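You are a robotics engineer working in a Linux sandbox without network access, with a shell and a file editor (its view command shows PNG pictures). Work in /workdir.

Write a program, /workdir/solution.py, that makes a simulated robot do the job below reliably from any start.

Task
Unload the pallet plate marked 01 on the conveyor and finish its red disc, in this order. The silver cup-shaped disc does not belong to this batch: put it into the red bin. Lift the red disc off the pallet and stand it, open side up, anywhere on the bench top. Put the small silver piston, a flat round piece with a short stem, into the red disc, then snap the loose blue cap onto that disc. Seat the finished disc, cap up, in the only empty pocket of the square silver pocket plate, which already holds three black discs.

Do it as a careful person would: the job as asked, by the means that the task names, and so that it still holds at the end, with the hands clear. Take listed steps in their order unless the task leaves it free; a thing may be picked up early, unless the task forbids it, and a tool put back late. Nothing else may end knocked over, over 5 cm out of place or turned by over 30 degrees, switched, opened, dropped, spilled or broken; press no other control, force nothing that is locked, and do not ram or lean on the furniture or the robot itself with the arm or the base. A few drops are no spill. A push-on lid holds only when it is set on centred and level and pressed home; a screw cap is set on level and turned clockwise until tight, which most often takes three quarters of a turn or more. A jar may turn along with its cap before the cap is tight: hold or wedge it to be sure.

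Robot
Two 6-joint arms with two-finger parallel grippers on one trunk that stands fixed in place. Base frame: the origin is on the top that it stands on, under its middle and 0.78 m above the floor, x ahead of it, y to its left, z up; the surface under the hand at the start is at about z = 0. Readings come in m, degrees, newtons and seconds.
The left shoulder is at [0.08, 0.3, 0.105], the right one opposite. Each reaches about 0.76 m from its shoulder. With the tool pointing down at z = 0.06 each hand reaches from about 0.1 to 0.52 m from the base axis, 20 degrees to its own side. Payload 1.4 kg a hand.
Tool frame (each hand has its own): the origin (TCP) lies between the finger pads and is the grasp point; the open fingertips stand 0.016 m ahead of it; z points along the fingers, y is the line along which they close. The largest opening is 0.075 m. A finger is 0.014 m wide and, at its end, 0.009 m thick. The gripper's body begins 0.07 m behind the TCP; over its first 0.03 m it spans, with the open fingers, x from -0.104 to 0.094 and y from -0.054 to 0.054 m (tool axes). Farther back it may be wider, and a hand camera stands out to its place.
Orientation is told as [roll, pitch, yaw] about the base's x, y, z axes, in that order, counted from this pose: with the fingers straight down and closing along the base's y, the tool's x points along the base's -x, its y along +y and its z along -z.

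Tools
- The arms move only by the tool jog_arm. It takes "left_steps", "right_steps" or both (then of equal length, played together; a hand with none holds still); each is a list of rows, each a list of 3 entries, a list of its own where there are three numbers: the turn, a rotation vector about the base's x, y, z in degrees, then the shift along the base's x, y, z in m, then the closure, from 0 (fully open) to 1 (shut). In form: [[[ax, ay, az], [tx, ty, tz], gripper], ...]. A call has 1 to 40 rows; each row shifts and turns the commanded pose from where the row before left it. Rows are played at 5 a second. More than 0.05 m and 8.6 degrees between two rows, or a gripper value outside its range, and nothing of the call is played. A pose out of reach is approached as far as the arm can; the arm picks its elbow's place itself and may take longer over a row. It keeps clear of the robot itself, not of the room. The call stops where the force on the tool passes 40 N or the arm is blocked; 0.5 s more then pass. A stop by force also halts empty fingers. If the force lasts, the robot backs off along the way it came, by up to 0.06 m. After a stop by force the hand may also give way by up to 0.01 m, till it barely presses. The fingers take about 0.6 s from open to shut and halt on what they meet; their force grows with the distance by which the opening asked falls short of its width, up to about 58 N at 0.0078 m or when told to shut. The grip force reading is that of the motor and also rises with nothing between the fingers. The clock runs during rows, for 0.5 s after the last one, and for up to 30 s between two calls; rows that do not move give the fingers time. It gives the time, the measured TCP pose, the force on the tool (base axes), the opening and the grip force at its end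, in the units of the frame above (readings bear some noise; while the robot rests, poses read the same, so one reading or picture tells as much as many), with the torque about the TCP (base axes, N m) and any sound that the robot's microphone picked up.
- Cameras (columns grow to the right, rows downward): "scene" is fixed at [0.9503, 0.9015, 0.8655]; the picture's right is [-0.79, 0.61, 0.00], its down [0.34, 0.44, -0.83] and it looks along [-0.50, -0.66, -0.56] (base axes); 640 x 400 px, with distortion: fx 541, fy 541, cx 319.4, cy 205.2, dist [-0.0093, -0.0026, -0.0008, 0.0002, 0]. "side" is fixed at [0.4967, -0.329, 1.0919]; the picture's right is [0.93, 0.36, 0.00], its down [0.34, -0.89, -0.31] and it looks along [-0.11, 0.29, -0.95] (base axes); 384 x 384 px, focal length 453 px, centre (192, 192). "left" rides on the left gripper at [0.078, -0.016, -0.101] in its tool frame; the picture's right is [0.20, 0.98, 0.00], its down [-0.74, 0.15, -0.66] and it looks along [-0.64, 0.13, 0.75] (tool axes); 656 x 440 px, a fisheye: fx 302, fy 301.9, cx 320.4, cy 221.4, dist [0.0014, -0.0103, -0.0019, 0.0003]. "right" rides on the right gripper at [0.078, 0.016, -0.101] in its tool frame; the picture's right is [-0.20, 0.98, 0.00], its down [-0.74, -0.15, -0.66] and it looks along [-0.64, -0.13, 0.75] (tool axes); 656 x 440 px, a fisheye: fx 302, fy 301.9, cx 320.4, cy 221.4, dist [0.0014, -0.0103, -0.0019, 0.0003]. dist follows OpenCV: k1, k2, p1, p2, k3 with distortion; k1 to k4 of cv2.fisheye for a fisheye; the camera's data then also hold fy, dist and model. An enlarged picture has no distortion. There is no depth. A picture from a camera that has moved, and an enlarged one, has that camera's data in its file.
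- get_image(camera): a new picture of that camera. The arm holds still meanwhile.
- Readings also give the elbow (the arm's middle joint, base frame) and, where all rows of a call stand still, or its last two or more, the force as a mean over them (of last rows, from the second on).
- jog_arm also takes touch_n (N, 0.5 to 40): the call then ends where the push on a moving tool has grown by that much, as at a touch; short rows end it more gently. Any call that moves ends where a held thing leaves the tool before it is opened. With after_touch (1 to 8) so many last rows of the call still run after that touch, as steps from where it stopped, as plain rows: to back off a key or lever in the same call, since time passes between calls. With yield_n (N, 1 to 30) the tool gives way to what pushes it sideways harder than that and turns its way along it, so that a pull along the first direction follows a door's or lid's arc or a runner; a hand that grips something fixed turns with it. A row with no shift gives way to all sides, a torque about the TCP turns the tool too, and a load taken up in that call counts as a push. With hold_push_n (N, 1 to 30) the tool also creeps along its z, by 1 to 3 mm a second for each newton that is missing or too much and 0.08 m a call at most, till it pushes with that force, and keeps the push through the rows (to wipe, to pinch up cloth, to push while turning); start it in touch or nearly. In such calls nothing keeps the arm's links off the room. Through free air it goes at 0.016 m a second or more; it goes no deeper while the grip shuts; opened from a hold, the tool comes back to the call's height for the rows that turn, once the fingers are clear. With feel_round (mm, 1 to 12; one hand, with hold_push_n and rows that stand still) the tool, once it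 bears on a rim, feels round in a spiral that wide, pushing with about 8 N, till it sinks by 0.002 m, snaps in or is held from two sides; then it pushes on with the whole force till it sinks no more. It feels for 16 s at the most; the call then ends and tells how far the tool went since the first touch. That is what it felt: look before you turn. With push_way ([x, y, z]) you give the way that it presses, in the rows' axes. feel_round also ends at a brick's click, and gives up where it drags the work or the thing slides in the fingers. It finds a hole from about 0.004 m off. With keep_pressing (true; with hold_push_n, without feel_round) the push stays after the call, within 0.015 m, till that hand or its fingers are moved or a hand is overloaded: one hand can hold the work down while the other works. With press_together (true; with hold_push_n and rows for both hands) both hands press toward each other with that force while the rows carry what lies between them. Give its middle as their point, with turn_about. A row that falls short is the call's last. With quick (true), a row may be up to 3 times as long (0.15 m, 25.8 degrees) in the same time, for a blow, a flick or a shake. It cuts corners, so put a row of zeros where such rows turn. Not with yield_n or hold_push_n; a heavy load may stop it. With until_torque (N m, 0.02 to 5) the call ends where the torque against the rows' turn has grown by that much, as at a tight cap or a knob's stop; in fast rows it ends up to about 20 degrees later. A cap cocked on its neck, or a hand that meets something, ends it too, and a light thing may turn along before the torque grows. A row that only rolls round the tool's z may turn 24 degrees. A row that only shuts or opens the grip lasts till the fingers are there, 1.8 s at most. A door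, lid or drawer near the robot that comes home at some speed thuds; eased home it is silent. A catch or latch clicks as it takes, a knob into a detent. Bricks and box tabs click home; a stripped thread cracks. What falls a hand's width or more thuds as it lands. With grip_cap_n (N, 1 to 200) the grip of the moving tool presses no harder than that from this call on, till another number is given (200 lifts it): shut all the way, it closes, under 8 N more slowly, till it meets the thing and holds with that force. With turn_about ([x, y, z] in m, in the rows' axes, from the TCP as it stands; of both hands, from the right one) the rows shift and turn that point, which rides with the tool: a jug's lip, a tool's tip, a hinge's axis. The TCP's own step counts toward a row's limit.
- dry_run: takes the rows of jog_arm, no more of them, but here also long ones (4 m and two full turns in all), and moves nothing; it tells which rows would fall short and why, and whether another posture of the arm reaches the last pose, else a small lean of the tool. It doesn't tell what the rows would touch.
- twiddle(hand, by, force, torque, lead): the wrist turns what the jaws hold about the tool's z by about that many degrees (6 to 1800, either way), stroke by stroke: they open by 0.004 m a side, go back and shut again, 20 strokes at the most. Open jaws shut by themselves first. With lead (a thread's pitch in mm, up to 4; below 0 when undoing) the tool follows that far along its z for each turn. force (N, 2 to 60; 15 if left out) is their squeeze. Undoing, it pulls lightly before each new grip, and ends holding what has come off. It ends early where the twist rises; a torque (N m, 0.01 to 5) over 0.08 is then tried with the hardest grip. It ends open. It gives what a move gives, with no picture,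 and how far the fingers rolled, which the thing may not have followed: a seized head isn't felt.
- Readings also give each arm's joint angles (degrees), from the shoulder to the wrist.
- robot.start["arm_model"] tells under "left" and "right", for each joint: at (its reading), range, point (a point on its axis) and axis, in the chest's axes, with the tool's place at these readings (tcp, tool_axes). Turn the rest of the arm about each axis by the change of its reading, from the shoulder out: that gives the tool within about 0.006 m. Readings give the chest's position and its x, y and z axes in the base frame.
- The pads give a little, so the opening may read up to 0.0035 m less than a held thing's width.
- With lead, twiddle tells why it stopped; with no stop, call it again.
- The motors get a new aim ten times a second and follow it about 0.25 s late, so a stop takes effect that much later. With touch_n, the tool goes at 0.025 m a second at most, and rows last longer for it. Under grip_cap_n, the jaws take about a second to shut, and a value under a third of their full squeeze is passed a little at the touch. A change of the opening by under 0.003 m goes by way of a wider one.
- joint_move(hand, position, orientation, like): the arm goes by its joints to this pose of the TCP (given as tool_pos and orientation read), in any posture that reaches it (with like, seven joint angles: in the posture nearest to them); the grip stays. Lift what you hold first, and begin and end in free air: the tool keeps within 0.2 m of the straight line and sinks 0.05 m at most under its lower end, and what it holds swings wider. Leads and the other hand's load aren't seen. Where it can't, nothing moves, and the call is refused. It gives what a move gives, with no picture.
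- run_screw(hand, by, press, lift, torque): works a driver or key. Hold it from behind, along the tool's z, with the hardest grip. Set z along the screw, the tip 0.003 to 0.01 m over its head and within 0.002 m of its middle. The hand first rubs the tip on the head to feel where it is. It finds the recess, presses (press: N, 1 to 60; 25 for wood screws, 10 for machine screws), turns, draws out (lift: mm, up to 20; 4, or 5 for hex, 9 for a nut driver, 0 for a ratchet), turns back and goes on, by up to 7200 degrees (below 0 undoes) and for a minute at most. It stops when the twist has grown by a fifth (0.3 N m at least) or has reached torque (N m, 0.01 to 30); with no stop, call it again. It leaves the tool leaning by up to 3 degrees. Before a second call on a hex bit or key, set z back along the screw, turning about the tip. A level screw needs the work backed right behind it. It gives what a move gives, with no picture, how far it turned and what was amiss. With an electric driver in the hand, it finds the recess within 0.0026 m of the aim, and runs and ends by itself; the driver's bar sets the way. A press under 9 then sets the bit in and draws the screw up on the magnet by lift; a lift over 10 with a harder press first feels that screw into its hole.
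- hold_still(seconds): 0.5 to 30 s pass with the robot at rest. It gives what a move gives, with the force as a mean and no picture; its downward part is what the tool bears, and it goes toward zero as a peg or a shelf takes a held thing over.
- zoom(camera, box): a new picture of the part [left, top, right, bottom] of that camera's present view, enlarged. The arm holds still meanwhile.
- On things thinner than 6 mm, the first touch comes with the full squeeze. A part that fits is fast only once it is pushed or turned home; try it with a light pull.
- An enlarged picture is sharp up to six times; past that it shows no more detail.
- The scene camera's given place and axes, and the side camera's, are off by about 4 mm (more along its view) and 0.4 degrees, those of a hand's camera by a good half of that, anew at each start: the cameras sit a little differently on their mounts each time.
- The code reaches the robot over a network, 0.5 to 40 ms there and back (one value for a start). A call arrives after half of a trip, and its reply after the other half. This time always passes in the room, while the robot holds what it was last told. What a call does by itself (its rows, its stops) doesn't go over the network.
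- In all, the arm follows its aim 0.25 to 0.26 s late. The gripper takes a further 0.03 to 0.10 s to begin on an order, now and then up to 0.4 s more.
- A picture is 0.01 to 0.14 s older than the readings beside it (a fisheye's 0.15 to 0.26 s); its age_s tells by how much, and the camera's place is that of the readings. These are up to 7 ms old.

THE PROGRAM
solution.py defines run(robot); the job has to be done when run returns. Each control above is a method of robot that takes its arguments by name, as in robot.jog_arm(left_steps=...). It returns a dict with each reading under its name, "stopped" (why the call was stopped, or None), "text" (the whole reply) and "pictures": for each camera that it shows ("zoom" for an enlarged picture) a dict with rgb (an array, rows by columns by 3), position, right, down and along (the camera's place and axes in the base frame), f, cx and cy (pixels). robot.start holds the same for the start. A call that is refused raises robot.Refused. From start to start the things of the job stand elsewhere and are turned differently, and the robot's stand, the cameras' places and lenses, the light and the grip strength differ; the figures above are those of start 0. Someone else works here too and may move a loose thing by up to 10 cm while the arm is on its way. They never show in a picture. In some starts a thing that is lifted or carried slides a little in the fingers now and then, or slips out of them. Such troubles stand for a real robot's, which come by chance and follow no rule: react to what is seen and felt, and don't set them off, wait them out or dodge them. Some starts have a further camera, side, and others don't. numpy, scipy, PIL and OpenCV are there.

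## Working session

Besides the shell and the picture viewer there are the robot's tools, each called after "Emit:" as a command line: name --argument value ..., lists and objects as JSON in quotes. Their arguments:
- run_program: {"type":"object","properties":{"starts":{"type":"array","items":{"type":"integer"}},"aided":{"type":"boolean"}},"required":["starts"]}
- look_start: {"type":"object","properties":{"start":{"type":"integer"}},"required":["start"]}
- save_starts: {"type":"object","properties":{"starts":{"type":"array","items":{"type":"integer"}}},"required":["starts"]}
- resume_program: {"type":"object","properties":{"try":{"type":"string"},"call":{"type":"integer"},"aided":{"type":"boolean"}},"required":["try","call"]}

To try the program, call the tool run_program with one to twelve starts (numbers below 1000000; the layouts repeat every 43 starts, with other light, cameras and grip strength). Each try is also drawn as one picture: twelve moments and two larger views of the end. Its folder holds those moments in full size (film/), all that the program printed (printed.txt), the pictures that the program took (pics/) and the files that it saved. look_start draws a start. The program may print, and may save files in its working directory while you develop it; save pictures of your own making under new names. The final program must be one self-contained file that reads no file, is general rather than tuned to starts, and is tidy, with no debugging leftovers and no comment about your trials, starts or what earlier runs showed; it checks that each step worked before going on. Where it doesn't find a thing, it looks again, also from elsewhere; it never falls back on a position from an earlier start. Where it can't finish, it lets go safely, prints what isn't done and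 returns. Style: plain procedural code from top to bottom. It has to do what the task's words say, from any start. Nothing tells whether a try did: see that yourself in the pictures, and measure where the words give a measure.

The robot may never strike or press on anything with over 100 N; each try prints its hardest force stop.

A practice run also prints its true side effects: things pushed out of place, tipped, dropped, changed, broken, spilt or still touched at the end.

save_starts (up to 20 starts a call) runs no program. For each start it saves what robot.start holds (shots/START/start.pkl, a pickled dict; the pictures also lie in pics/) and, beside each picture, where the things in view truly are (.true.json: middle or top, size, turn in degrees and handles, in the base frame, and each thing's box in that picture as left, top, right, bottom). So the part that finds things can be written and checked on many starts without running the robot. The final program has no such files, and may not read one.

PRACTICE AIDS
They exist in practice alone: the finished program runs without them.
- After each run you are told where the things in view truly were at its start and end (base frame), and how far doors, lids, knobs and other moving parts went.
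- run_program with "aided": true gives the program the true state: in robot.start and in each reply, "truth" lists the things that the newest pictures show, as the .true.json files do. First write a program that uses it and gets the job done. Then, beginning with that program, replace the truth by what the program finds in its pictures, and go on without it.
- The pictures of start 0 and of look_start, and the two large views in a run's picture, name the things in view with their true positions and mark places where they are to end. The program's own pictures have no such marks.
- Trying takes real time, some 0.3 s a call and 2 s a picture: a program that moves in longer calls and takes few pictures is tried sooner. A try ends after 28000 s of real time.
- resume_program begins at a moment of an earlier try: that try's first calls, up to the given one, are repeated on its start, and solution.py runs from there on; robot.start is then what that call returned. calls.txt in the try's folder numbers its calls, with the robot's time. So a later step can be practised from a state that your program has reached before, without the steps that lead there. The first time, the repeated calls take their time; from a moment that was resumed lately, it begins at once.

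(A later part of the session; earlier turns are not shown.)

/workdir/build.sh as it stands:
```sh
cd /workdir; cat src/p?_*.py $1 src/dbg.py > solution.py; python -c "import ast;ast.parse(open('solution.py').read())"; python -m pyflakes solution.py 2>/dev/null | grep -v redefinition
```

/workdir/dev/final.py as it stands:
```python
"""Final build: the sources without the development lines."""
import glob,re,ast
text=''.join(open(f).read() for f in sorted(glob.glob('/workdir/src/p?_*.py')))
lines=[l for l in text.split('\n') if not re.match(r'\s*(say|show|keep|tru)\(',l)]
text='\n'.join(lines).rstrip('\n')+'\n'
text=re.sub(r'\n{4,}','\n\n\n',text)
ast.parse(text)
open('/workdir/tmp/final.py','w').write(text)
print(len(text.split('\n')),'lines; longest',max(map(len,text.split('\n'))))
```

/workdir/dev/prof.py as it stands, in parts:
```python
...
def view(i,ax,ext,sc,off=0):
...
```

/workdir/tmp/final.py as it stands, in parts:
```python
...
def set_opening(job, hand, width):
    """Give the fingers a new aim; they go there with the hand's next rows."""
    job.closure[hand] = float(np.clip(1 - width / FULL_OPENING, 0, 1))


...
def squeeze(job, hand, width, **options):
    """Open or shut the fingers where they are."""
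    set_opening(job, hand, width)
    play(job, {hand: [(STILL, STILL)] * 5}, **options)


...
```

```bash
cd /workdir && cat > tmp/x1.py <<'EOF'


_raise_by, _seen = raise_by, []
def raise_by(job, hand, by, step=0.006):
    if job.held and by == 0.015 and job.held.name not in _seen:
        _seen.append(job.held.name)
        _raise_by(job, hand, 0.008)
        squeeze(job, hand, 0.05)
        _raise_by(job, hand, 0.02)
        set_opening(job, hand, 0)
        return
    _raise_by(job, hand, by, step)


_confirm = confirm
def confirm(job, view, name, near=None):
    r = _confirm(job, view, name, near)
    if name == "bin" and job.held and view.tool_pos[2] < 0.095 and "bin" not in _seen:
        _seen.append("bin")
        squeeze(job, view.hand, 0.05)
        squeeze(job, view.hand, 0)
    return r


def insert_piston(job):
    return True


snap_cap = lambda job: True
seat_disc = lambda job: True
EOF
sh build.sh tmp/x1.py
```

```text
(no output)
```

Emit:
run_program --starts '[142,143,144]' --aided true

```text
start 142: the program ran to its end; ended at 431 s after 230 calls; force stops 0; side effects: none; picture: runs/057_start142/film.png
truly, at the start (base frame, m): disc middle [0.564, -0.065, 0.161], turned 0.0 degrees; rejects bin middle [0.509, -0.24, 0.025], turned 0.0 degrees; disc middle [0.564, 0.061, 0.161], turned 0.0 degrees; work bench top [0.225, 0.35, 0.0], turned 0.0 degrees; piston middle [0.302, 0.264, 0.008], turned -64.0 degrees; silver plate second pocket top [0.486, 0.073, 0.008], turned 0.0 degrees; conveyor stop button middle [0.432, 0.349, 0.06], slid to -0.0 (shut 0.0, open 0.004); emergency stop middle [0.49, 0.349, 0.081], slid to 0.0 (shut 0.0, open 0.008); conveyor start button middle [0.432, 0.388, 0.06], slid to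 -0.0 (shut 0.0, open 0.004); belt speed dial middle [0.441, 0.435, 0.064], turned to 0.0 degrees (shut -45.0, open 45.0); cap middle [0.389, -0.12, 0.004], turned 0.0 degrees; destination switch middle [0.443, 0.503, 0.064], turned to -45.0 degrees (shut -45.0, open 45.0); main switch middle [0.496, 0.503, 0.064], turned to 90.0 degrees (shut 0.0, open 90.0); parts scale middle [0.588, -0.4, 0.009], turned 0.0 degrees; disc tray middle [0.265, 0.5, 0.008], turned 0.0 degrees; cap middle [0.552, 0.073, 0.031], turned 0.0 degrees
truly, at the end (base frame, m): disc middle [0.5, -0.231, 0.016], turned 38.0 degrees; rejects bin middle [0.509, -0.248, 0.025], turned 4.0 degrees; disc middle [0.334, 0.001, 0.013], turned 26.0 degrees; work bench top [0.225, 0.35, 0.0], turned 0.0 degrees; piston middle [0.302, 0.264, 0.008], turned -64.0 degrees; silver plate second pocket top [0.486, 0.073, 0.008], turned 0.0 degrees; disc tray middle [0.265, 0.5, 0.008], turned 0.0 degrees; belt speed dial middle [0.441, 0.435, 0.064], turned to 0.0 degrees (shut -45.0, open 45.0); conveyor start button middle [0.432, 0.388, 0.06], slid to -0.0 (shut 0.0, open 0.004); destination switch middle [0.443, 0.503, 0.064], turned to -45.0 degrees (shut -45.0, open 45.0); conveyor stop button middle [0.432, 0.349, 0.06], slid to -0.0 (shut 0.0, open 0.004); pallet gate middle [0.471, 0.6, 0.135], slid to 0.0 (shut 0.0, open 0.024); emergency stop middle [0.49, 0.349, 0.081], slid to 0.0 (shut 0.0, open 0.008); main switch middle [0.496, 0.503, 0.064], turned to 90.0 degrees (shut 0.0, open 90.0); measure button middle [0.336, 0.71, 0.027], slid to -0.0 (shut 0.0, open 0.004); parts scale middle [0.588, -0.4, 0.009], turned 0.0 degrees
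truly, parts that move: conveyor stop button slides from 0 (shut) to 4 (open) mm: -0 at the start, -0 to -0 on the way, -0 at the end; emergency stop slides from 0 (shut) to 8 (open) mm: 0 at the start, 0 to 0 on the way, 0 at the end; conveyor start button slides from 0 (shut) to 4 (open) mm: -0 at the start, -0 to -0 on the way, -0 at the end; belt speed dial turns from -45 (shut) to 45 (open) degrees: 0 at the start, 0 to 0 on the way, 0 at the end; destination switch turns from -45 (shut) to 45 (open) degrees: -45 at the start, -45 to -45 on the way, -45 at the end; main switch turns from 0 (shut) to 90 (open) degrees: 90 at the start, 90 to 90 on the way, 90 at the end; pallet gate slides from 0 (shut) to 24 (open) mm: 0 at the start, 0 to 0 on the way, 0 at the end; measure button slides from 0 (shut) to 4 (open) mm: -0 at the start, -0 to -0 on the way, -0 at the end

start 143: the program ran to its end; ended at 165 s after 122 calls; force stops 0; side effects: none; picture: runs/057_start143/film.png
truly, at the start (base frame, m): disc middle [0.514, -0.015, 0.161], turned 0.0 degrees; rejects bin middle [0.26, -0.333, 0.025], turned -112.0 degrees; disc middle [0.514, 0.111, 0.161], turned 0.0 degrees; work bench top [0.175, 0.4, 0.0], turned 0.0 degrees; piston middle [0.213, 0.172, 0.008], turned -23.0 degrees; silver plate second pocket top [0.297, -0.009, 0.008], turned 0.0 degrees; emergency stop middle [0.44, 0.399, 0.081], slid to 0.0 (shut 0.0, open 0.008); conveyor stop button middle [0.382, 0.399, 0.06], slid to -0.0 (shut 0.0, open 0.004); conveyor start button middle [0.382, 0.438, 0.06], slid to -0.0 (shut 0.0, open 0.004); parts scale middle [0.538, -0.35, 0.009], turned 0.0 degrees; belt speed dial middle [0.391, 0.485, 0.064], turned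 to 0.0 degrees (shut -45.0, open 45.0); parts scale tare button middle [0.59, -0.412, 0.019], slid to -0.0 (shut 0.0, open 0.002); cap middle [0.2, -0.202, 0.004], turned 0.0 degrees; disc middle [0.363, -0.075, 0.019], turned 0.0 degrees; destination switch middle [0.393, 0.553, 0.064], turned to -45.0 degrees (shut -45.0, open 45.0); main switch middle [0.446, 0.553, 0.064], turned to 90.0 degrees (shut 0.0, open 90.0)
truly, at the end (base frame, m): disc middle [0.259, -0.308, 0.016], turned -82.0 degrees; rejects bin middle [0.26, -0.333, 0.025], turned -112.0 degrees; disc middle [0.181, 0.041, 0.013], turned -50.0 degrees; work bench top [0.175, 0.4, 0.0], turned 0.0 degrees; piston middle [0.213, 0.172, 0.008], turned -23.0 degrees; silver plate second pocket top [0.297, -0.009, 0.008], turned 0.0 degrees; conveyor start button middle [0.382, 0.438, 0.06], slid to -0.0 (shut 0.0, open 0.004); belt speed dial middle [0.391, 0.485, 0.064], turned to 0.0 degrees (shut -45.0, open 45.0); conveyor stop button middle [0.382, 0.399, 0.06], slid to -0.0 (shut 0.0, open 0.004); disc tray middle [0.215, 0.55, 0.008], turned 0.0 degrees; destination switch middle [0.393, 0.553, 0.064], turned to -45.0 degrees (shut -45.0, open 45.0); emergency stop middle [0.44, 0.399, 0.081], slid to 0.0 (shut 0.0, open 0.008); main switch middle [0.446, 0.553, 0.064], turned to 90.0 degrees (shut 0.0, open 90.0); pallet gate middle [0.421, 0.65, 0.135], slid to 0.0 (shut 0.0, open 0.024); cap middle [0.2, -0.202, 0.004], turned 0.0 degrees; parts scale middle [0.538, -0.35, 0.009], turned 0.0 degrees
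truly, parts that move: emergency stop slides from 0 (shut) to 8 (open) mm: 0 at the start, 0 to 0 on the way, 0 at the end; conveyor stop button slides from 0 (shut) to 4 (open) mm: -0 at the start, -0 to -0 on the way, -0 at the end; conveyor start button slides from 0 (shut) to 4 (open) mm: -0 at the start, -0 to -0 on the way, -0 at the end; belt speed dial turns from -45 (shut) to 45 (open) degrees: 0 at the start, 0 to 0 on the way, 0 at the end; parts scale tare button slides from 0 (shut) to 2 (open) mm: -0 at the start, -0 to -0 on the way, -0 at the end; destination switch turns from -45 (shut) to 45 (open) degrees: -45 at the start, -45 to -45 on the way, -45 at the end; main switch turns from 0 (shut) to 90 (open) degrees: 90 at the start, 90 to 90 on the way, 90 at the end; pallet gate slides from 0 (shut) to 24 (open) mm: 0 at the start, 0 to 0 on the way, 0 at the end

start 144: the program ran to its end; ended at 150 s after 106 calls; force stops 0; side effects: none; picture: runs/057_start144/film.png
truly, at the start (base frame, m): disc middle [0.564, -0.065, 0.161], turned 0.0 degrees; rejects bin middle [0.395, -0.278, 0.025], turned 65.0 degrees; disc middle [0.564, 0.061, 0.161], turned 0.0 degrees; work bench top [0.225, 0.35, 0.0], turned 0.0 degrees; piston middle [0.41, 0.185, 0.008], turned -68.0 degrees; silver plate second pocket top [0.41, 0.073, 0.008], turned 0.0 degrees; conveyor stop button middle [0.432, 0.349, 0.06], slid to -0.0 (shut 0.0, open 0.004); emergency stop middle [0.49, 0.349, 0.081], slid to 0.0 (shut 0.0, open 0.008); conveyor start button middle [0.432, 0.388, 0.06], slid to -0.0 (shut 0.0, open 0.004); belt speed dial middle [0.441, 0.435, 0.064], turned to 0.0 degrees (shut -45.0, open 45.0); destination switch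 middle [0.443, 0.503, 0.064], turned to -45.0 degrees (shut -45.0, open 45.0); cap middle [0.313, -0.12, 0.004], turned 0.0 degrees; main switch middle [0.496, 0.503, 0.064], turned to 90.0 degrees (shut 0.0, open 90.0); parts scale middle [0.588, -0.4, 0.009], turned 0.0 degrees; cap middle [0.476, 0.073, 0.031], turned 0.0 degrees; disc middle [0.476, 0.073, 0.019], turned 0.0 degrees
truly, at the end (base frame, m): disc middle [0.363, -0.286, 0.016], turned -9.0 degrees; rejects bin middle [0.394, -0.278, 0.025], turned 64.0 degrees; disc middle [0.258, 0.009, 0.013], turned 22.0 degrees; work bench top [0.225, 0.35, 0.0], turned 0.0 degrees; piston middle [0.41, 0.185, 0.008], turned -68.0 degrees; silver plate second pocket top [0.41, 0.073, 0.008], turned 0.0 degrees; disc tray middle [0.265, 0.5, 0.008], turned 0.0 degrees; belt speed dial middle [0.441, 0.435, 0.064], turned to 0.0 degrees (shut -45.0, open 45.0); conveyor start button middle [0.432, 0.388, 0.06], slid to -0.0 (shut 0.0, open 0.004); destination switch middle [0.443, 0.503, 0.064], turned to -45.0 degrees (shut -45.0, open 45.0); conveyor stop button middle [0.432, 0.349, 0.06], slid to -0.0 (shut 0.0, open 0.004); pallet gate middle [0.471, 0.6, 0.135], slid to 0.0 (shut 0.0, open 0.024); emergency stop middle [0.49, 0.349, 0.081], slid to 0.0 (shut 0.0, open 0.008); main switch middle [0.496, 0.503, 0.064], turned to 90.0 degrees (shut 0.0, open 90.0); cap middle [0.313, -0.12, 0.004], turned 0.0 degrees; parts scale middle [0.588, -0.4, 0.009], turned 0.0 degrees
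truly, parts that move: conveyor stop button slides from 0 (shut) to 4 (open) mm: -0 at the start, -0 to -0 on the way, -0 at the end; emergency stop slides from 0 (shut) to 8 (open) mm: 0 at the start, 0 to 0 on the way, 0 at the end; conveyor start button slides from 0 (shut) to 4 (open) mm: -0 at the start, -0 to -0 on the way, -0 at the end; belt speed dial turns from -45 (shut) to 45 (open) degrees: 0 at the start, 0 to 0 on the way, 0 at the end; destination switch turns from -45 (shut) to 45 (open) degrees: -45 at the start, -45 to -45 on the way, -45 at the end; main switch turns from 0 (shut) to 90 (open) degrees: 90 at the start, 90 to 90 on the way, 90 at the end; pallet gate slides from 0 (shut) to 24 (open) mm: 0 at the start, 0 to 0 on the way, 0 at the end; measure button slides from 0 (shut) to 4 (open) mm: -0 at the start, -0 to -0 on the way, -0 at the end
```

```bash
cd /workdir && python dev/sum.py 057 | sed -E 's/(blk )+/blk+ /g'; grep -h "filled" runs/057*/out.txt | tr '\n' ' '; cat runs/057*/printed.txt
```

```text
057_start142 11:DISCARD 33:LOST-silver 37:DISCARD 51:thud 54:risk0.8 54:LOST-silver 54:DISCARD 87:turn down 117:turn down 153:LOST-silver 156:DISCARD 180:LOST-silver 181:DISCARD 185:STAND 198:LOST-red 201:STAND down 229:INSERT 229:<LAMBDA> 229:<LAMBDA> | 230 calls 572s
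057_start143 15:reach 20:reach 26:DISCARD 48:LOST-silver 52:DISCARD blk+ 69:risk0.9 74:LOST-silver 75:DISCARD 79:STAND 93:LOST-red 96:STAND down 121:INSERT 121:<LAMBDA> 121:<LAMBDA> | 122 calls 234s
057_start144 10:DISCARD 32:LOST-silver 36:DISCARD 58:LOST-silver 59:DISCARD 63:STAND 77:LOST-red 80:STAND down 105:INSERT 105:<LAMBDA> 105:<LAMBDA> | 106 calls 214s
58    filled 0.0 185    filled 1147.536 79    filled 963.975 63    filled 1105.835 
```

```bash
cd /workdir && awk '$1>=136 && $1<=186' runs/057_start142/out.txt | grep -v "TRUE\|  ->" | cut -c1-190
```

```text
136    fit r silver disc 0.884 [195.9, -82.1, 0.6] ax [-0.9, -0.6] d [-8.1, -10.1, 0.6] err [-14, 3, 1] 0
136    silver [-0.15, -0.01, -0.0]
138 plan right 15 [0] 0.051 0.051 
140 confirm right silver disc [195.4, -82.7, 0.0] [(0.89, [200.0, -77.0, 0.0])]
141    fit r silver disc 0.775 [194.4, -82.6, -0.9] ax [0.7, -1.5] d [-5.6, -6.1, -0.9] err [-16, 2, -1] 0
141    silver [-0.45, -0.0, -0.0]
142 plan right 15 [0] 0.051 0.051 
145    fit r silver disc 0.935 [193.8, -84.5, 0.4] ax [0.9, 1.3] d [-1.1, -0.6, 0.7] err [-16, 0, 0] 0
145    silver [-0.53, 0.0, -0.01]
151 gripped silver disc 0.038 [3.4, 0.0, 28.0]
153       # stopped in row 5 (right hand): the held thing left the tool; the commanded pose is now the measured one
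153 LOST silver disc 0.005
155 confirm right silver disc [195.8, -81.5, 0.3] [(0.9, [200.0, -77.0, 0.0])]
156    fit r silver disc 0.754 [194.6, -81.5, -0.4] ax [0.1, -2.0] d [-5.5, -5.0, -0.4] err [-13, 5, 0] 0
156    silver [-0.45, 0.0, -0.0]
156 ===== discard_silver_disc
157 plan right 15 [0] 0.051 0.051 
159 confirm right silver disc [194.7, -82.2, -0.3] [(0.88, [200.0, -77.0, 0.0])]
160    fit r silver disc 0.768 [195.0, -81.9, -0.4] ax [-0.2, -1.8] d [-5.1, -5.1, -0.4] err [-13, 4, 0] 0
160    silver [-0.45, 0.0, 0.0]
161 plan right 15 [0] 0.051 0.051 
164    fit r silver disc 0.935 [194.3, -84.6, 0.4] ax [0.5, 0.9] d [-0.7, -2.0, 0.7] err [-14, 1, 0] 0
164    silver [-0.6, 0.0, -0.01]
169 gripped silver disc 0.038 [3.9, 0.0, 29.3]
172 plan right 15 [0] 0.104 0.104 
174 confirm right bin [495.4, -247.3, 0.0] [(0.97, [500.0, -249.0, 0.0])]
175 plan right 15 [-15] 0.577 0.577 
178 confirm right bin [500.4, -249.4, 0.0] [(0.98, [500.0, -250.0, 0.0])]
180 LOST silver disc 0.0
181 ===== discard_silver_disc
182 plan right 15 [0] 0.127 0.127 
184 confirm right bin [500.1, -250.3, 0.0] [(0.89, [500.0, -249.0, 0.0])]
185 plan right 15 [0] 0.532 0.532 
185    filled 1147.536
185 ===== stand_red_disc
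186 plan right 50 [0] 0.333 0.123 
```

```bash
cd /workdir && python dev/final.py && python dev/lint.py && cp tmp/final.py solution.py && python -m pyflakes solution.py; grep -n "truth\|open(" solution.py
```

```text
1778 lines; longest 130
unused top: []
job attrs unused []
long lines 0
python3.13: No module named pyflakes
```

Emit:
run_program --starts '[1000,1001,1002,1003,1004,1005,1006,1007]'

```text
start 1000: the program ran to its end; ended at 285 s after 218 calls; force stops 0; side effects: none; picture: runs/058_start1000/film.png
truly, at the start (base frame, m): disc middle [0.564, -0.115, 0.161], turned 0.0 degrees; rejects bin middle [0.424, -0.369, 0.025], turned -91.0 degrees; disc middle [0.564, 0.011, 0.161], turned 0.0 degrees; work bench top [0.225, 0.3, 0.0], turned 0.0 degrees; piston middle [0.331, 0.123, 0.008], turned 127.0 degrees; silver plate second pocket top [0.402, 0.023, 0.008], turned 0.0 degrees; conveyor stop button middle [0.432, 0.299, 0.06], slid to -0.0 (shut 0.0, open 0.004); conveyor start button middle [0.432, 0.338, 0.06], slid to -0.0 (shut 0.0, open 0.004); emergency stop middle [0.49, 0.299, 0.081], slid to 0.0 (shut 0.0, open 0.008); belt speed dial middle [0.441, 0.385, 0.064], turned to 0.0 degrees (shut -45.0, open 45.0); destination switch middle [0.443, 0.453, 0.064], turned to -45.0 degrees (shut -45.0, open 45.0); main switch middle [0.496, 0.453, 0.064], turned to 90.0 degrees (shut 0.0, open 90.0); cap middle [0.305, -0.17, 0.004], turned 0.0 degrees; disc tray middle [0.265, 0.45, 0.008], turned 0.0 degrees; pallet gate middle [0.471, 0.55, 0.135], slid to 0.0 (shut 0.0, open 0.024); parts scale middle [0.588, -0.45, 0.009], turned 0.0 degrees
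truly, at the end (base frame, m): disc middle [0.409, -0.374, 0.016], turned -12.0 degrees; rejects bin middle [0.424, -0.369, 0.025], turned -91.0 degrees; disc middle [0.401, 0.023, 0.021], turned 17.0 degrees; work bench top [0.225, 0.3, 0.0], turned 0.0 degrees; piston middle [0.401, 0.023, 0.021], turned 106.0 degrees; silver plate second pocket top [0.402, 0.023, 0.008], turned 0.0 degrees; disc tray middle [0.265, 0.45, 0.008], turned 0.0 degrees; destination switch middle [0.443, 0.453, 0.064], turned to -45.0 degrees (shut -45.0, open 45.0); belt speed dial middle [0.441, 0.385, 0.064], turned to 0.0 degrees (shut -45.0, open 45.0); conveyor start button middle [0.432, 0.338, 0.06], slid to -0.0 (shut 0.0, open 0.004); pallet gate middle [0.471, 0.55, 0.135], slid to 0.0 (shut 0.0, open 0.024); conveyor stop button middle [0.432, 0.299, 0.06], slid to -0.0 (shut 0.0, open 0.004); measure button middle [0.336, 0.66, 0.027], slid to -0.0 (shut 0.0, open 0.004); main switch middle [0.496, 0.453, 0.064], turned to 90.0 degrees (shut 0.0, open 90.0); emergency stop middle [0.49, 0.299, 0.081], slid to 0.0 (shut 0.0, open 0.008); parts scale middle [0.588, -0.45, 0.009], turned 0.0 degrees
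truly, parts that move: conveyor stop button slides from 0 (shut) to 4 (open) mm: -0 at the start, -0 to -0 on the way, -0 at the end; conveyor start button slides from 0 (shut) to 4 (open) mm: -0 at the start, -0 to -0 on the way, -0 at the end; emergency stop slides from 0 (shut) to 8 (open) mm: 0 at the start, 0 to 0 on the way, 0 at the end; belt speed dial turns from -45 (shut) to 45 (open) degrees: 0 at the start, 0 to 0 on the way, 0 at the end; destination switch turns from -45 (shut) to 45 (open) degrees: -45 at the start, -45 to -45 on the way, -45 at the end; main switch turns from 0 (shut) to 90 (open) degrees: 90 at the start, 90 to 90 on the way, 90 at the end; pallet gate slides from 0 (shut) to 24 (open) mm: 0 at the start, 0 to 0 on the way, 0 at the end; measure button slides from 0 (shut) to 4 (open) mm: -0 at the start, -0 to -0 on the way, -0 at the end

start 1001: the program ran to its end; ended at 287 s after 212 calls; force stops 0; side effects: none; picture: runs/058_start1001/film.png
truly, at the start (base frame, m): disc middle [0.514, -0.215, 0.161], turned 0.0 degrees; rejects bin middle [0.401, -0.179, 0.025], turned -56.0 degrees; disc middle [0.514, -0.089, 0.161], turned 0.0 degrees; work bench top [0.175, 0.2, 0.0], turned 0.0 degrees; piston middle [0.185, 0.092, 0.008], turned 66.0 degrees; silver plate second pocket top [0.297, 0.096, 0.008], turned 0.0 degrees; belt speed dial middle [0.391, 0.285, 0.064], turned to 0.0 degrees (shut -45.0, open 45.0); destination switch middle [0.393, 0.353, 0.064], turned to -45.0 degrees (shut -45.0, open 45.0); conveyor start button middle [0.382, 0.238, 0.06], slid to -0.0 (shut 0.0, open 0.004); main switch middle [0.446, 0.353, 0.064], turned to 90.0 degrees (shut 0.0, open 90.0); emergency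 stop middle [0.44, 0.199, 0.081], slid to 0.0 (shut 0.0, open 0.008); conveyor stop button middle [0.382, 0.199, 0.06], slid to -0.0 (shut 0.0, open 0.004); pallet gate middle [0.421, 0.45, 0.135], slid to 0.0 (shut 0.0, open 0.024); pallet plate middle [0.545, -0.152, 0.13], turned 0.0 degrees; cap middle [0.363, 0.096, 0.031], turned 0.0 degrees; disc tray middle [0.215, 0.35, 0.008], turned 0.0 degrees
truly, at the end (base frame, m): disc middle [0.401, -0.18, 0.016], turned -6.0 degrees; rejects bin middle [0.401, -0.179, 0.025], turned -56.0 degrees; disc middle [0.296, 0.095, 0.021], turned 34.0 degrees; work bench top [0.175, 0.2, 0.0], turned 0.0 degrees; piston middle [0.296, 0.095, 0.021], turned 48.0 degrees; silver plate second pocket top [0.297, 0.096, 0.008], turned 0.0 degrees; pallet gate middle [0.421, 0.45, 0.135], slid to 0.0 (shut 0.0, open 0.024); disc tray middle [0.215, 0.35, 0.008], turned 0.0 degrees; measure button middle [0.286, 0.56, 0.027], slid to -0.0 (shut 0.0, open 0.004); destination switch middle [0.393, 0.353, 0.064], turned to -45.0 degrees (shut -45.0, open 45.0); belt speed dial middle [0.391, 0.285, 0.064], turned to 0.0 degrees (shut -45.0, open 45.0); main switch middle [0.446, 0.353, 0.064], turned to 90.0 degrees (shut 0.0, open 90.0); conveyor start button middle [0.382, 0.238, 0.06], slid to -0.0 (shut 0.0, open 0.004); conveyor stop button middle [0.382, 0.199, 0.06], slid to -0.0 (shut 0.0, open 0.004); press lever middle [0.385, 0.705, 0.32], turned to -0.0 degrees (shut 0.0, open 90.0); press ram middle [0.35, 0.75, 0.195], slid to 0.0 (shut 0.0, open 0.066)
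truly, parts that move: belt speed dial turns from -45 (shut) to 45 (open) degrees: 0 at the start, 0 to 0 on the way, 0 at the end; destination switch turns from -45 (shut) to 45 (open) degrees: -45 at the start, -45 to -45 on the way, -45 at the end; conveyor start button slides from 0 (shut) to 4 (open) mm: -0 at the start, -0 to -0 on the way, -0 at the end; main switch turns from 0 (shut) to 90 (open) degrees: 90 at the start, 90 to 90 on the way, 90 at the end; emergency stop slides from 0 (shut) to 8 (open) mm: 0 at the start, 0 to 0 on the way, 0 at the end; conveyor stop button slides from 0 (shut) to 4 (open) mm: -0 at the start, -0 to -0 on the way, -0 at the end; pallet gate slides from 0 (shut) to 24 (open) mm: 0 at the start, 0 to 0 on the way, 0 at the end; measure button slides from 0 (shut) to 4 (open) mm: -0 at the start, -0 to -0 on the way, -0 at the end

start 1002: the program ran to its end; ended at 353 s after 231 calls; force stops 0; side effects: none; picture: runs/058_start1002/film.png
truly, at the start (base frame, m): disc middle [0.564, -0.065, 0.161], turned 0.0 degrees; rejects bin middle [0.509, -0.24, 0.025], turned 0.0 degrees; disc middle [0.564, 0.061, 0.161], turned 0.0 degrees; work bench top [0.225, 0.35, 0.0], turned 0.0 degrees; piston middle [0.302, 0.264, 0.008], turned -64.0 degrees; silver plate second pocket top [0.486, 0.073, 0.008], turned 0.0 degrees; conveyor stop button middle [0.432, 0.349, 0.06], slid to -0.0 (shut 0.0, open 0.004); emergency stop middle [0.49, 0.349, 0.081], slid to 0.0 (shut 0.0, open 0.008); conveyor start button middle [0.432, 0.388, 0.06], slid to -0.0 (shut 0.0, open 0.004); belt speed dial middle [0.441, 0.435, 0.064], turned to 0.0 degrees (shut -45.0, open 45.0); cap middle [0.389, -0.12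, 0.004], turned 0.0 degrees; destination switch middle [0.443, 0.503, 0.064], turned to -45.0 degrees (shut -45.0, open 45.0); main switch middle [0.496, 0.503, 0.064], turned to 90.0 degrees (shut 0.0, open 90.0); parts scale middle [0.588, -0.4, 0.009], turned 0.0 degrees; disc tray middle [0.265, 0.5, 0.008], turned 0.0 degrees; cap middle [0.552, 0.073, 0.031], turned 0.0 degrees
truly, at the end (base frame, m): disc middle [0.488, -0.242, 0.016], turned -32.0 degrees; rejects bin middle [0.509, -0.24, 0.025], turned 0.0 degrees; disc middle [0.484, 0.074, 0.021], turned 48.0 degrees; work bench top [0.225, 0.35, 0.0], turned 0.0 degrees; piston middle [0.484, 0.074, 0.021], turned -162.0 degrees; silver plate second pocket top [0.485, 0.073, 0.008], turned 0.0 degrees; disc tray middle [0.265, 0.5, 0.008], turned 0.0 degrees; belt speed dial middle [0.441, 0.435, 0.064], turned to 0.0 degrees (shut -45.0, open 45.0); conveyor start button middle [0.432, 0.388, 0.06], slid to -0.0 (shut 0.0, open 0.004); destination switch middle [0.443, 0.503, 0.064], turned to -45.0 degrees (shut -45.0, open 45.0); conveyor stop button middle [0.432, 0.349, 0.06], slid to -0.0 (shut 0.0, open 0.004); emergency stop middle [0.49, 0.349, 0.081], slid to 0.0 (shut 0.0, open 0.008); parts scale middle [0.588, -0.4, 0.009], turned 0.0 degrees; parts scale tare button middle [0.64, -0.462, 0.019], slid to -0.0 (shut 0.0, open 0.002)
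truly, parts that move: conveyor stop button slides from 0 (shut) to 4 (open) mm: -0 at the start, -0 to -0 on the way, -0 at the end; emergency stop slides from 0 (shut) to 8 (open) mm: 0 at the start, 0 to 0 on the way, 0 at the end; conveyor start button slides from 0 (shut) to 4 (open) mm: -0 at the start, -0 to -0 on the way, -0 at the end; belt speed dial turns from -45 (shut) to 45 (open) degrees: 0 at the start, 0 to 0 on the way, 0 at the end; destination switch turns from -45 (shut) to 45 (open) degrees: -45 at the start, -45 to -45 on the way, -45 at the end; main switch turns from 0 (shut) to 90 (open) degrees: 90 at the start, 90 to 90 on the way, 90 at the end; pallet gate slides from 0 (shut) to 24 (open) mm: 0 at the start, 0 to 0 on the way, 0 at the end; measure button slides from 0 (shut) to 4 (open) mm: -0 at the start, -0 to -0 on the way, -0 at the end

start 1003: the program ran to its end; ended at 281 s after 204 calls; force stops 0; side effects: none; picture: runs/058_start1003/film.png
truly, at the start (base frame, m): disc middle [0.514, -0.015, 0.161], turned 0.0 degrees; rejects bin middle [0.26, -0.333, 0.025], turned -112.0 degrees; disc middle [0.514, 0.111, 0.161], turned 0.0 degrees; work bench top [0.175, 0.4, 0.0], turned 0.0 degrees; piston middle [0.213, 0.172, 0.008], turned -23.0 degrees; silver plate second pocket top [0.297, -0.009, 0.008], turned 0.0 degrees; emergency stop middle [0.44, 0.399, 0.081], slid to 0.0 (shut 0.0, open 0.008); conveyor stop button middle [0.382, 0.399, 0.06], slid to -0.0 (shut 0.0, open 0.004); conveyor start button middle [0.382, 0.438, 0.06], slid to -0.0 (shut 0.0, open 0.004); parts scale middle [0.538, -0.35, 0.009], turned 0.0 degrees; belt speed dial middle [0.391, 0.485, 0.064], turned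 to 0.0 degrees (shut -45.0, open 45.0); parts scale tare button middle [0.59, -0.412, 0.019], slid to -0.0 (shut 0.0, open 0.002); disc middle [0.363, -0.075, 0.019], turned 0.0 degrees; cap middle [0.2, -0.202, 0.004], turned 0.0 degrees; destination switch middle [0.393, 0.553, 0.064], turned to -45.0 degrees (shut -45.0, open 45.0); main switch middle [0.446, 0.553, 0.064], turned to 90.0 degrees (shut 0.0, open 90.0)
truly, at the end (base frame, m): disc middle [0.247, -0.336, 0.016], turned 6.0 degrees; rejects bin middle [0.26, -0.333, 0.025], turned -112.0 degrees; disc middle [0.297, -0.008, 0.021], turned -49.0 degrees; work bench top [0.175, 0.4, 0.0], turned 0.0 degrees; piston middle [0.296, -0.008, 0.021], turned -50.0 degrees; silver plate second pocket top [0.297, -0.009, 0.008], turned 0.0 degrees; conveyor start button middle [0.382, 0.438, 0.06], slid to -0.0 (shut 0.0, open 0.004); conveyor stop button middle [0.382, 0.399, 0.06], slid to -0.0 (shut 0.0, open 0.004); belt speed dial middle [0.391, 0.485, 0.064], turned to 0.0 degrees (shut -45.0, open 45.0); disc tray middle [0.215, 0.55, 0.008], turned 0.0 degrees; destination switch middle [0.393, 0.553, 0.064], turned to -45.0 degrees (shut -45.0, open 45.0); emergency stop middle [0.44, 0.399, 0.081], slid to 0.0 (shut 0.0, open 0.008); parts scale middle [0.538, -0.35, 0.009], turned 0.0 degrees; parts scale tare button middle [0.59, -0.412, 0.019], slid to -0.0 (shut 0.0, open 0.002); disc middle [0.297, -0.075, 0.019], turned 0.0 degrees; disc middle [0.363, -0.075, 0.019], turned 0.0 degrees
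truly, parts that move: emergency stop slides from 0 (shut) to 8 (open) mm: 0 at the start, 0 to 0 on the way, 0 at the end; conveyor stop button slides from 0 (shut) to 4 (open) mm: -0 at the start, -0 to -0 on the way, -0 at the end; conveyor start button slides from 0 (shut) to 4 (open) mm: -0 at the start, -0 to -0 on the way, -0 at the end; belt speed dial turns from -45 (shut) to 45 (open) degrees: 0 at the start, 0 to 0 on the way, 0 at the end; parts scale tare button slides from 0 (shut) to 2 (open) mm: -0 at the start, -0 to -0 on the way, -0 at the end; destination switch turns from -45 (shut) to 45 (open) degrees: -45 at the start, -45 to -45 on the way, -45 at the end; main switch turns from 0 (shut) to 90 (open) degrees: 90 at the start, 90 to 90 on the way, 90 at the end; pallet gate slides from 0 (shut) to 24 (open) mm: 0 at the start, 0 to 0 on the way, 0 at the end

start 1004: the program ran to its end; ended at 294 s after 211 calls; force stops 0; side effects: none; picture: runs/058_start1004/film.png
truly, at the start (base frame, m): disc middle [0.564, -0.065, 0.161], turned 0.0 degrees; rejects bin middle [0.395, -0.278, 0.025], turned 65.0 degrees; disc middle [0.564, 0.061, 0.161], turned 0.0 degrees; work bench top [0.225, 0.35, 0.0], turned 0.0 degrees; piston middle [0.41, 0.185, 0.008], turned -68.0 degrees; silver plate second pocket top [0.41, 0.073, 0.008], turned 0.0 degrees; conveyor stop button middle [0.432, 0.349, 0.06], slid to -0.0 (shut 0.0, open 0.004); emergency stop middle [0.49, 0.349, 0.081], slid to 0.0 (shut 0.0, open 0.008); conveyor start button middle [0.432, 0.388, 0.06], slid to -0.0 (shut 0.0, open 0.004); belt speed dial middle [0.441, 0.435, 0.064], turned to 0.0 degrees (shut -45.0, open 45.0); destination switch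 middle [0.443, 0.503, 0.064], turned to -45.0 degrees (shut -45.0, open 45.0); cap middle [0.313, -0.12, 0.004], turned 0.0 degrees; main switch middle [0.496, 0.503, 0.064], turned to 90.0 degrees (shut 0.0, open 90.0); parts scale middle [0.588, -0.4, 0.009], turned 0.0 degrees; cap middle [0.476, 0.073, 0.031], turned 0.0 degrees; disc middle [0.476, 0.073, 0.019], turned 0.0 degrees
truly, at the end (base frame, m): disc middle [0.379, -0.29, 0.016], turned 28.0 degrees; rejects bin middle [0.395, -0.278, 0.025], turned 65.0 degrees; disc middle [0.409, 0.073, 0.021], turned 39.0 degrees; work bench top [0.225, 0.35, 0.0], turned 0.0 degrees; piston middle [0.408, 0.074, 0.021], turned -79.0 degrees; silver plate second pocket top [0.41, 0.073, 0.008], turned 0.0 degrees; disc tray middle [0.265, 0.5, 0.008], turned 0.0 degrees; belt speed dial middle [0.441, 0.435, 0.064], turned to 0.0 degrees (shut -45.0, open 45.0); conveyor start button middle [0.432, 0.388, 0.06], slid to -0.0 (shut 0.0, open 0.004); destination switch middle [0.443, 0.503, 0.064], turned to -45.0 degrees (shut -45.0, open 45.0); conveyor stop button middle [0.432, 0.349, 0.06], slid to -0.0 (shut 0.0, open 0.004); pallet gate middle [0.471, 0.6, 0.135], slid to 0.0 (shut 0.0, open 0.024); emergency stop middle [0.49, 0.349, 0.081], slid to 0.0 (shut 0.0, open 0.008); main switch middle [0.496, 0.503, 0.064], turned to 90.0 degrees (shut 0.0, open 90.0); measure button middle [0.336, 0.71, 0.027], slid to -0.0 (shut 0.0, open 0.004); parts scale middle [0.588, -0.4, 0.009], turned 0.0 degrees
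truly, parts that move: conveyor stop button slides from 0 (shut) to 4 (open) mm: -0 at the start, -0 to -0 on the way, -0 at the end; emergency stop slides from 0 (shut) to 8 (open) mm: 0 at the start, 0 to 0 on the way, 0 at the end; conveyor start button slides from 0 (shut) to 4 (open) mm: -0 at the start, -0 to -0 on the way, -0 at the end; belt speed dial turns from -45 (shut) to 45 (open) degrees: 0 at the start, 0 to 0 on the way, 0 at the end; destination switch turns from -45 (shut) to 45 (open) degrees: -45 at the start, -45 to -45 on the way, -45 at the end; main switch turns from 0 (shut) to 90 (open) degrees: 90 at the start, 90 to 90 on the way, 90 at the end; pallet gate slides from 0 (shut) to 24 (open) mm: 0 at the start, 0 to 0 on the way, 0 at the end; measure button slides from 0 (shut) to 4 (open) mm: -0 at the start, -0 to -0 on the way, -0 at the end

start 1005: the program ran to its end; ended at 298 s after 212 calls; force stops 0; side effects: none; picture: runs/058_start1005/film.png
truly, at the start (base frame, m): disc middle [0.564, -0.065, 0.161], turned 0.0 degrees; rejects bin middle [0.371, -0.28, 0.025], turned 89.0 degrees; disc middle [0.564, 0.061, 0.161], turned 0.0 degrees; work bench top [0.225, 0.35, 0.0], turned 0.0 degrees; piston middle [0.33, 0.368, 0.008], turned -139.0 degrees; silver plate second pocket top [0.347, 0.171, 0.008], turned 0.0 degrees; conveyor stop button middle [0.432, 0.349, 0.06], slid to -0.0 (shut 0.0, open 0.004); emergency stop middle [0.49, 0.349, 0.081], slid to 0.0 (shut 0.0, open 0.008); conveyor start button middle [0.432, 0.388, 0.06], slid to -0.0 (shut 0.0, open 0.004); belt speed dial middle [0.441, 0.435, 0.064], turned to 0.0 degrees (shut -45.0, open 45.0); cap middle [0.413, 0.171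, 0.031], turned 0.0 degrees; disc middle [0.413, 0.171, 0.019], turned 0.0 degrees; pocket plate middle [0.38, 0.138, 0.008], turned 0.0 degrees; destination switch middle [0.443, 0.503, 0.064], turned to -45.0 degrees (shut -45.0, open 45.0); disc middle [0.413, 0.105, 0.019], turned 0.0 degrees; disc middle [0.347, 0.105, 0.019], turned 0.0 degrees
truly, at the end (base frame, m): disc middle [0.36, -0.281, 0.016], turned -5.0 degrees; rejects bin middle [0.371, -0.28, 0.025], turned 89.0 degrees; disc middle [0.346, 0.171, 0.021], turned 86.0 degrees; work bench top [0.225, 0.35, 0.0], turned 0.0 degrees; piston middle [0.345, 0.171, 0.021], turned 141.0 degrees; silver plate second pocket top [0.347, 0.171, 0.008], turned 0.0 degrees; disc tray middle [0.265, 0.5, 0.008], turned 0.0 degrees; belt speed dial middle [0.441, 0.435, 0.064], turned to 0.0 degrees (shut -45.0, open 45.0); conveyor start button middle [0.432, 0.388, 0.06], slid to -0.0 (shut 0.0, open 0.004); conveyor stop button middle [0.432, 0.349, 0.06], slid to -0.0 (shut 0.0, open 0.004); destination switch middle [0.443, 0.503, 0.064], turned to -45.0 degrees (shut -45.0, open 45.0); pallet gate middle [0.471, 0.6, 0.135], slid to 0.0 (shut 0.0, open 0.024); emergency stop middle [0.49, 0.349, 0.081], slid to 0.0 (shut 0.0, open 0.008); main switch middle [0.496, 0.503, 0.064], turned to 90.0 degrees (shut 0.0, open 90.0); cap middle [0.346, 0.171, 0.033], turned 60.0 degrees; measure button middle [0.336, 0.71, 0.027], slid to -0.0 (shut 0.0, open 0.004)
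truly, parts that move: conveyor stop button slides from 0 (shut) to 4 (open) mm: -0 at the start, -0 to -0 on the way, -0 at the end; emergency stop slides from 0 (shut) to 8 (open) mm: 0 at the start, 0 to 0 on the way, 0 at the end; conveyor start button slides from 0 (shut) to 4 (open) mm: -0 at the start, -0 to -0 on the way, -0 at the end; belt speed dial turns from -45 (shut) to 45 (open) degrees: 0 at the start, 0 to 0 on the way, 0 at the end; destination switch turns from -45 (shut) to 45 (open) degrees: -45 at the start, -45 to -45 on the way, -45 at the end; pallet gate slides from 0 (shut) to 24 (open) mm: 0 at the start, 0 to 0 on the way, 0 at the end; main switch turns from 0 (shut) to 90 (open) degrees: 90 at the start, 90 to 90 on the way, 90 at the end; measure button slides from 0 (shut) to 4 (open) mm: -0 at the start, -0 to -0 on the way, -0 at the end

start 1006: the program ran to its end; ended at 278 s after 212 calls; force stops 0; side effects: none; picture: runs/058_start1006/film.png
truly, at the start (base frame, m): disc middle [0.564, -0.265, 0.161], turned 0.0 degrees; rejects bin middle [0.224, -0.336, 0.025], turned 110.0 degrees; disc middle [0.564, -0.139, 0.161], turned 0.0 degrees; work bench top [0.225, 0.15, 0.0], turned 0.0 degrees; piston middle [0.162, 0.093, 0.008], turned 163.0 degrees; silver plate second pocket top [0.347, -0.009, 0.008], turned 0.0 degrees; destination switch middle [0.443, 0.303, 0.064], turned to -45.0 degrees (shut -45.0, open 45.0); belt speed dial middle [0.441, 0.235, 0.064], turned to 0.0 degrees (shut -45.0, open 45.0); main switch middle [0.496, 0.303, 0.064], turned to 90.0 degrees (shut 0.0, open 90.0); pallet gate middle [0.471, 0.4, 0.135], slid to 0.0 (shut 0.0, open 0.024); conveyor start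 button middle [0.432, 0.188, 0.06], slid to -0.0 (shut 0.0, open 0.004); conveyor stop button middle [0.432, 0.149, 0.06], slid to -0.0 (shut 0.0, open 0.004); disc tray middle [0.265, 0.3, 0.008], turned 0.0 degrees; emergency stop middle [0.49, 0.149, 0.081], slid to 0.0 (shut 0.0, open 0.008); cap middle [0.25, -0.202, 0.004], turned 0.0 degrees; pallet plate middle [0.595, -0.202, 0.13], turned 0.0 degrees
truly, at the end (base frame, m): disc middle [0.215, -0.34, 0.016], turned 45.0 degrees; rejects bin middle [0.224, -0.336, 0.025], turned 110.0 degrees; disc middle [0.346, -0.009, 0.021], turned 32.0 degrees; work bench top [0.225, 0.15, 0.0], turned 0.0 degrees; piston middle [0.346, -0.01, 0.021], turned 128.0 degrees; silver plate second pocket top [0.347, -0.009, 0.008], turned 0.0 degrees; measure button middle [0.336, 0.51, 0.027], slid to -0.0 (shut 0.0, open 0.004); disc tray middle [0.265, 0.3, 0.008], turned 0.0 degrees; pallet gate middle [0.471, 0.4, 0.135], slid to 0.0 (shut 0.0, open 0.024); destination switch middle [0.443, 0.303, 0.064], turned to -45.0 degrees (shut -45.0, open 45.0); press ram middle [0.4, 0.7, 0.195], slid to 0.0 (shut 0.0, open 0.066); press lever middle [0.435, 0.655, 0.32], turned to -0.0 degrees (shut 0.0, open 90.0); belt speed dial middle [0.441, 0.235, 0.064], turned to 0.0 degrees (shut -45.0, open 45.0); main switch middle [0.496, 0.303, 0.064], turned to 90.0 degrees (shut 0.0, open 90.0); conveyor start button middle [0.432, 0.188, 0.06], slid to -0.0 (shut 0.0, open 0.004); conveyor stop button middle [0.432, 0.149, 0.06], slid to -0.0 (shut 0.0, open 0.004)
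truly, parts that move: destination switch turns from -45 (shut) to 45 (open) degrees: -45 at the start, -45 to -45 on the way, -45 at the end; belt speed dial turns from -45 (shut) to 45 (open) degrees: 0 at the start, 0 to 0 on the way, 0 at the end; main switch turns from 0 (shut) to 90 (open) degrees: 90 at the start, 90 to 90 on the way, 90 at the end; pallet gate slides from 0 (shut) to 24 (open) mm: 0 at the start, 0 to 0 on the way, 0 at the end; conveyor start button slides from 0 (shut) to 4 (open) mm: -0 at the start, -0 to -0 on the way, -0 at the end; conveyor stop button slides from 0 (shut) to 4 (open) mm: -0 at the start, -0 to -0 on the way, -0 at the end; emergency stop slides from 0 (shut) to 8 (open) mm: 0 at the start, 0 to 0 on the way, 0 at the end; measure button slides from 0 (shut) to 4 (open) mm: -0 at the start, -0 to -0 on the way, -0 at the end

start 1007: the program ran to its end; ended at 288 s after 213 calls; force stops 0; side effects: none; picture: runs/058_start1007/film.png
truly, at the start (base frame, m): disc middle [0.514, -0.015, 0.161], turned 0.0 degrees; rejects bin middle [0.445, -0.127, 0.025], turned -82.0 degrees; disc middle [0.514, 0.111, 0.161], turned 0.0 degrees; work bench top [0.175, 0.4, 0.0], turned 0.0 degrees; piston middle [0.391, 0.197, 0.008], turned -110.0 degrees; silver plate second pocket top [0.404, 0.123, 0.008], turned 0.0 degrees; emergency stop middle [0.44, 0.399, 0.081], slid to 0.0 (shut 0.0, open 0.008); conveyor stop button middle [0.382, 0.399, 0.06], slid to -0.0 (shut 0.0, open 0.004); conveyor start button middle [0.382, 0.438, 0.06], slid to -0.0 (shut 0.0, open 0.004); parts scale middle [0.538, -0.35, 0.009], turned 0.0 degrees; belt speed dial middle [0.391, 0.485, 0.064], turned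 to 0.0 degrees (shut -45.0, open 45.0); cap middle [0.47, 0.123, 0.031], turned 0.0 degrees; disc middle [0.47, 0.123, 0.019], turned 0.0 degrees; pocket plate middle [0.437, 0.09, 0.008], turned 0.0 degrees; parts scale tare button middle [0.59, -0.412, 0.019], slid to -0.0 (shut 0.0, open 0.002); destination switch middle [0.393, 0.553, 0.064], turned to -45.0 degrees (shut -45.0, open 45.0)
truly, at the end (base frame, m): disc middle [0.441, -0.12, 0.016], turned -66.0 degrees; rejects bin middle [0.445, -0.127, 0.025], turned -82.0 degrees; disc middle [0.402, 0.123, 0.021], turned -1.0 degrees; work bench top [0.175, 0.4, 0.0], turned 0.0 degrees; piston middle [0.402, 0.123, 0.021], turned -120.0 degrees; silver plate second pocket top [0.404, 0.123, 0.008], turned 0.0 degrees; conveyor start button middle [0.382, 0.438, 0.06], slid to -0.0 (shut 0.0, open 0.004); conveyor stop button middle [0.382, 0.399, 0.06], slid to -0.0 (shut 0.0, open 0.004); disc tray middle [0.215, 0.55, 0.008], turned 0.0 degrees; belt speed dial middle [0.391, 0.485, 0.064], turned to 0.0 degrees (shut -45.0, open 45.0); destination switch middle [0.393, 0.553, 0.064], turned to -45.0 degrees (shut -45.0, open 45.0); emergency stop middle [0.44, 0.399, 0.081], slid to 0.0 (shut 0.0, open 0.008); parts scale middle [0.538, -0.35, 0.009], turned 0.0 degrees; cap middle [0.402, 0.123, 0.033], turned 29.0 degrees; parts scale tare button middle [0.59, -0.412, 0.019], slid to -0.0 (shut 0.0, open 0.002); cap middle [0.47, 0.123, 0.031], turned 0.0 degrees
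truly, parts that move: emergency stop slides from 0 (shut) to 8 (open) mm: 0 at the start, 0 to 0 on the way, 0 at the end; conveyor stop button slides from 0 (shut) to 4 (open) mm: -0 at the start, -0 to -0 on the way, -0 at the end; conveyor start button slides from 0 (shut) to 4 (open) mm: -0 at the start, -0 to -0 on the way, -0 at the end; belt speed dial turns from -45 (shut) to 45 (open) degrees: 0 at the start, 0 to 0 on the way, 0 at the end; parts scale tare button slides from 0 (shut) to 2 (open) mm: -0 at the start, -0 to -0 on the way, -0 at the end; destination switch turns from -45 (shut) to 45 (open) degrees: -45 at the start, -45 to -45 on the way, -45 at the end; main switch turns from 0 (shut) to 90 (open) degrees: 90 at the start, 90 to 90 on the way, 90 at the end; pallet gate slides from 0 (shut) to 24 (open) mm: 0 at the start, 0 to 0 on the way, 0 at the end
```

```bash
cd /workdir; ls runs/058_start1000 runs/058_start1000/film; head -c 600 runs/058_start1000/calls.txt; for r in runs/058*; do echo $r "$(cat $r/printed.txt | head -3)"; done; cat > dev/ends.py <<'EOF'
"""The last enlarged picture of each try of a batch, side by side -> tmp/a.png"""
import sys,glob,cv2,numpy as np,os
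ims=[]
for run in sorted(sum((glob.glob('/workdir/runs/'+a+'*') for a in sys.argv[1:]),[])):
    f=[f for f in sorted(glob.glob(run+'/pics/*.png'))][-1]
    im=cv2.resize(np.ascontiguousarray(cv2.imread(f)[::-1,::-1]),(260,260),interpolation=cv2.INTER_AREA)
    cv2.putText(im,run.split('start')[1],(5,22),0,.7,(0,0,0),4); cv2.putText(im,run.split('start')[1],(5,22),0,.7,(0,255,255),2); ims.append(im)
while len(ims)%4: ims.append(np.zeros_like(ims[0]))
cv2.imwrite('/workdir/tmp/a.png',np.vstack([np.hstack(ims[i:i+4]) for i in range(0,len(ims),4)]))
EOF
python dev/ends.py 058
```

```text
runs/058_start1000:
calls.txt
film
film.png
pics
printed.txt
solution.py

runs/058_start1000/film:
00_0s.png
01_18s.png
02_36s.png
03_58s.png
04_80s.png
05_101s.png
06_121s.png
07_145s.png
08_170s.png
09_215s.png
10_252s.png
11_285s.png
1 3.4 s jog_arm
2 3.4 s get_image
3 3.7 s zoom
4 4.5 s zoom
5 4.8 s zoom
6 5.2 s zoom
7 5.6 s get_image
8 8.4 s jog_arm
9 8.4 s get_image
10 8.6 s get_image
11 11.8 s jog_arm
12 11.8 s dry_run
13 15.0 s jog_arm
14 15.0 s get_image
15 15.1 s zoom
16 15.8 s dry_run
17 15.9 s zoom
18 16.5 s dry_run
19 17.6 s jog_arm
20 17.6 s get_image
21 17.8 s zoom
22 18.1 s zoom
23 18.9 s dry_run
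24 20.2 s jog_arm
25 20.2 s zoom
26 23.9 s jog_arm
27 24.9 s jog_arm
28 27.8 s jog_arm
29 29.1 s jog_arm
30 30.8 s jog_arm
31 31.5 s dry_run
32 35.8 s jog_arm
33 35.8 s get_image
34 36.8 s dry_run
35 38.1 s jog_arm
36runs/058_start1000 
runs/058_start1001 
runs/058_start1002 
runs/058_start1003 
runs/058_start1004 
runs/058_start1005 
runs/058_start1006 
runs/058_start1007 
```

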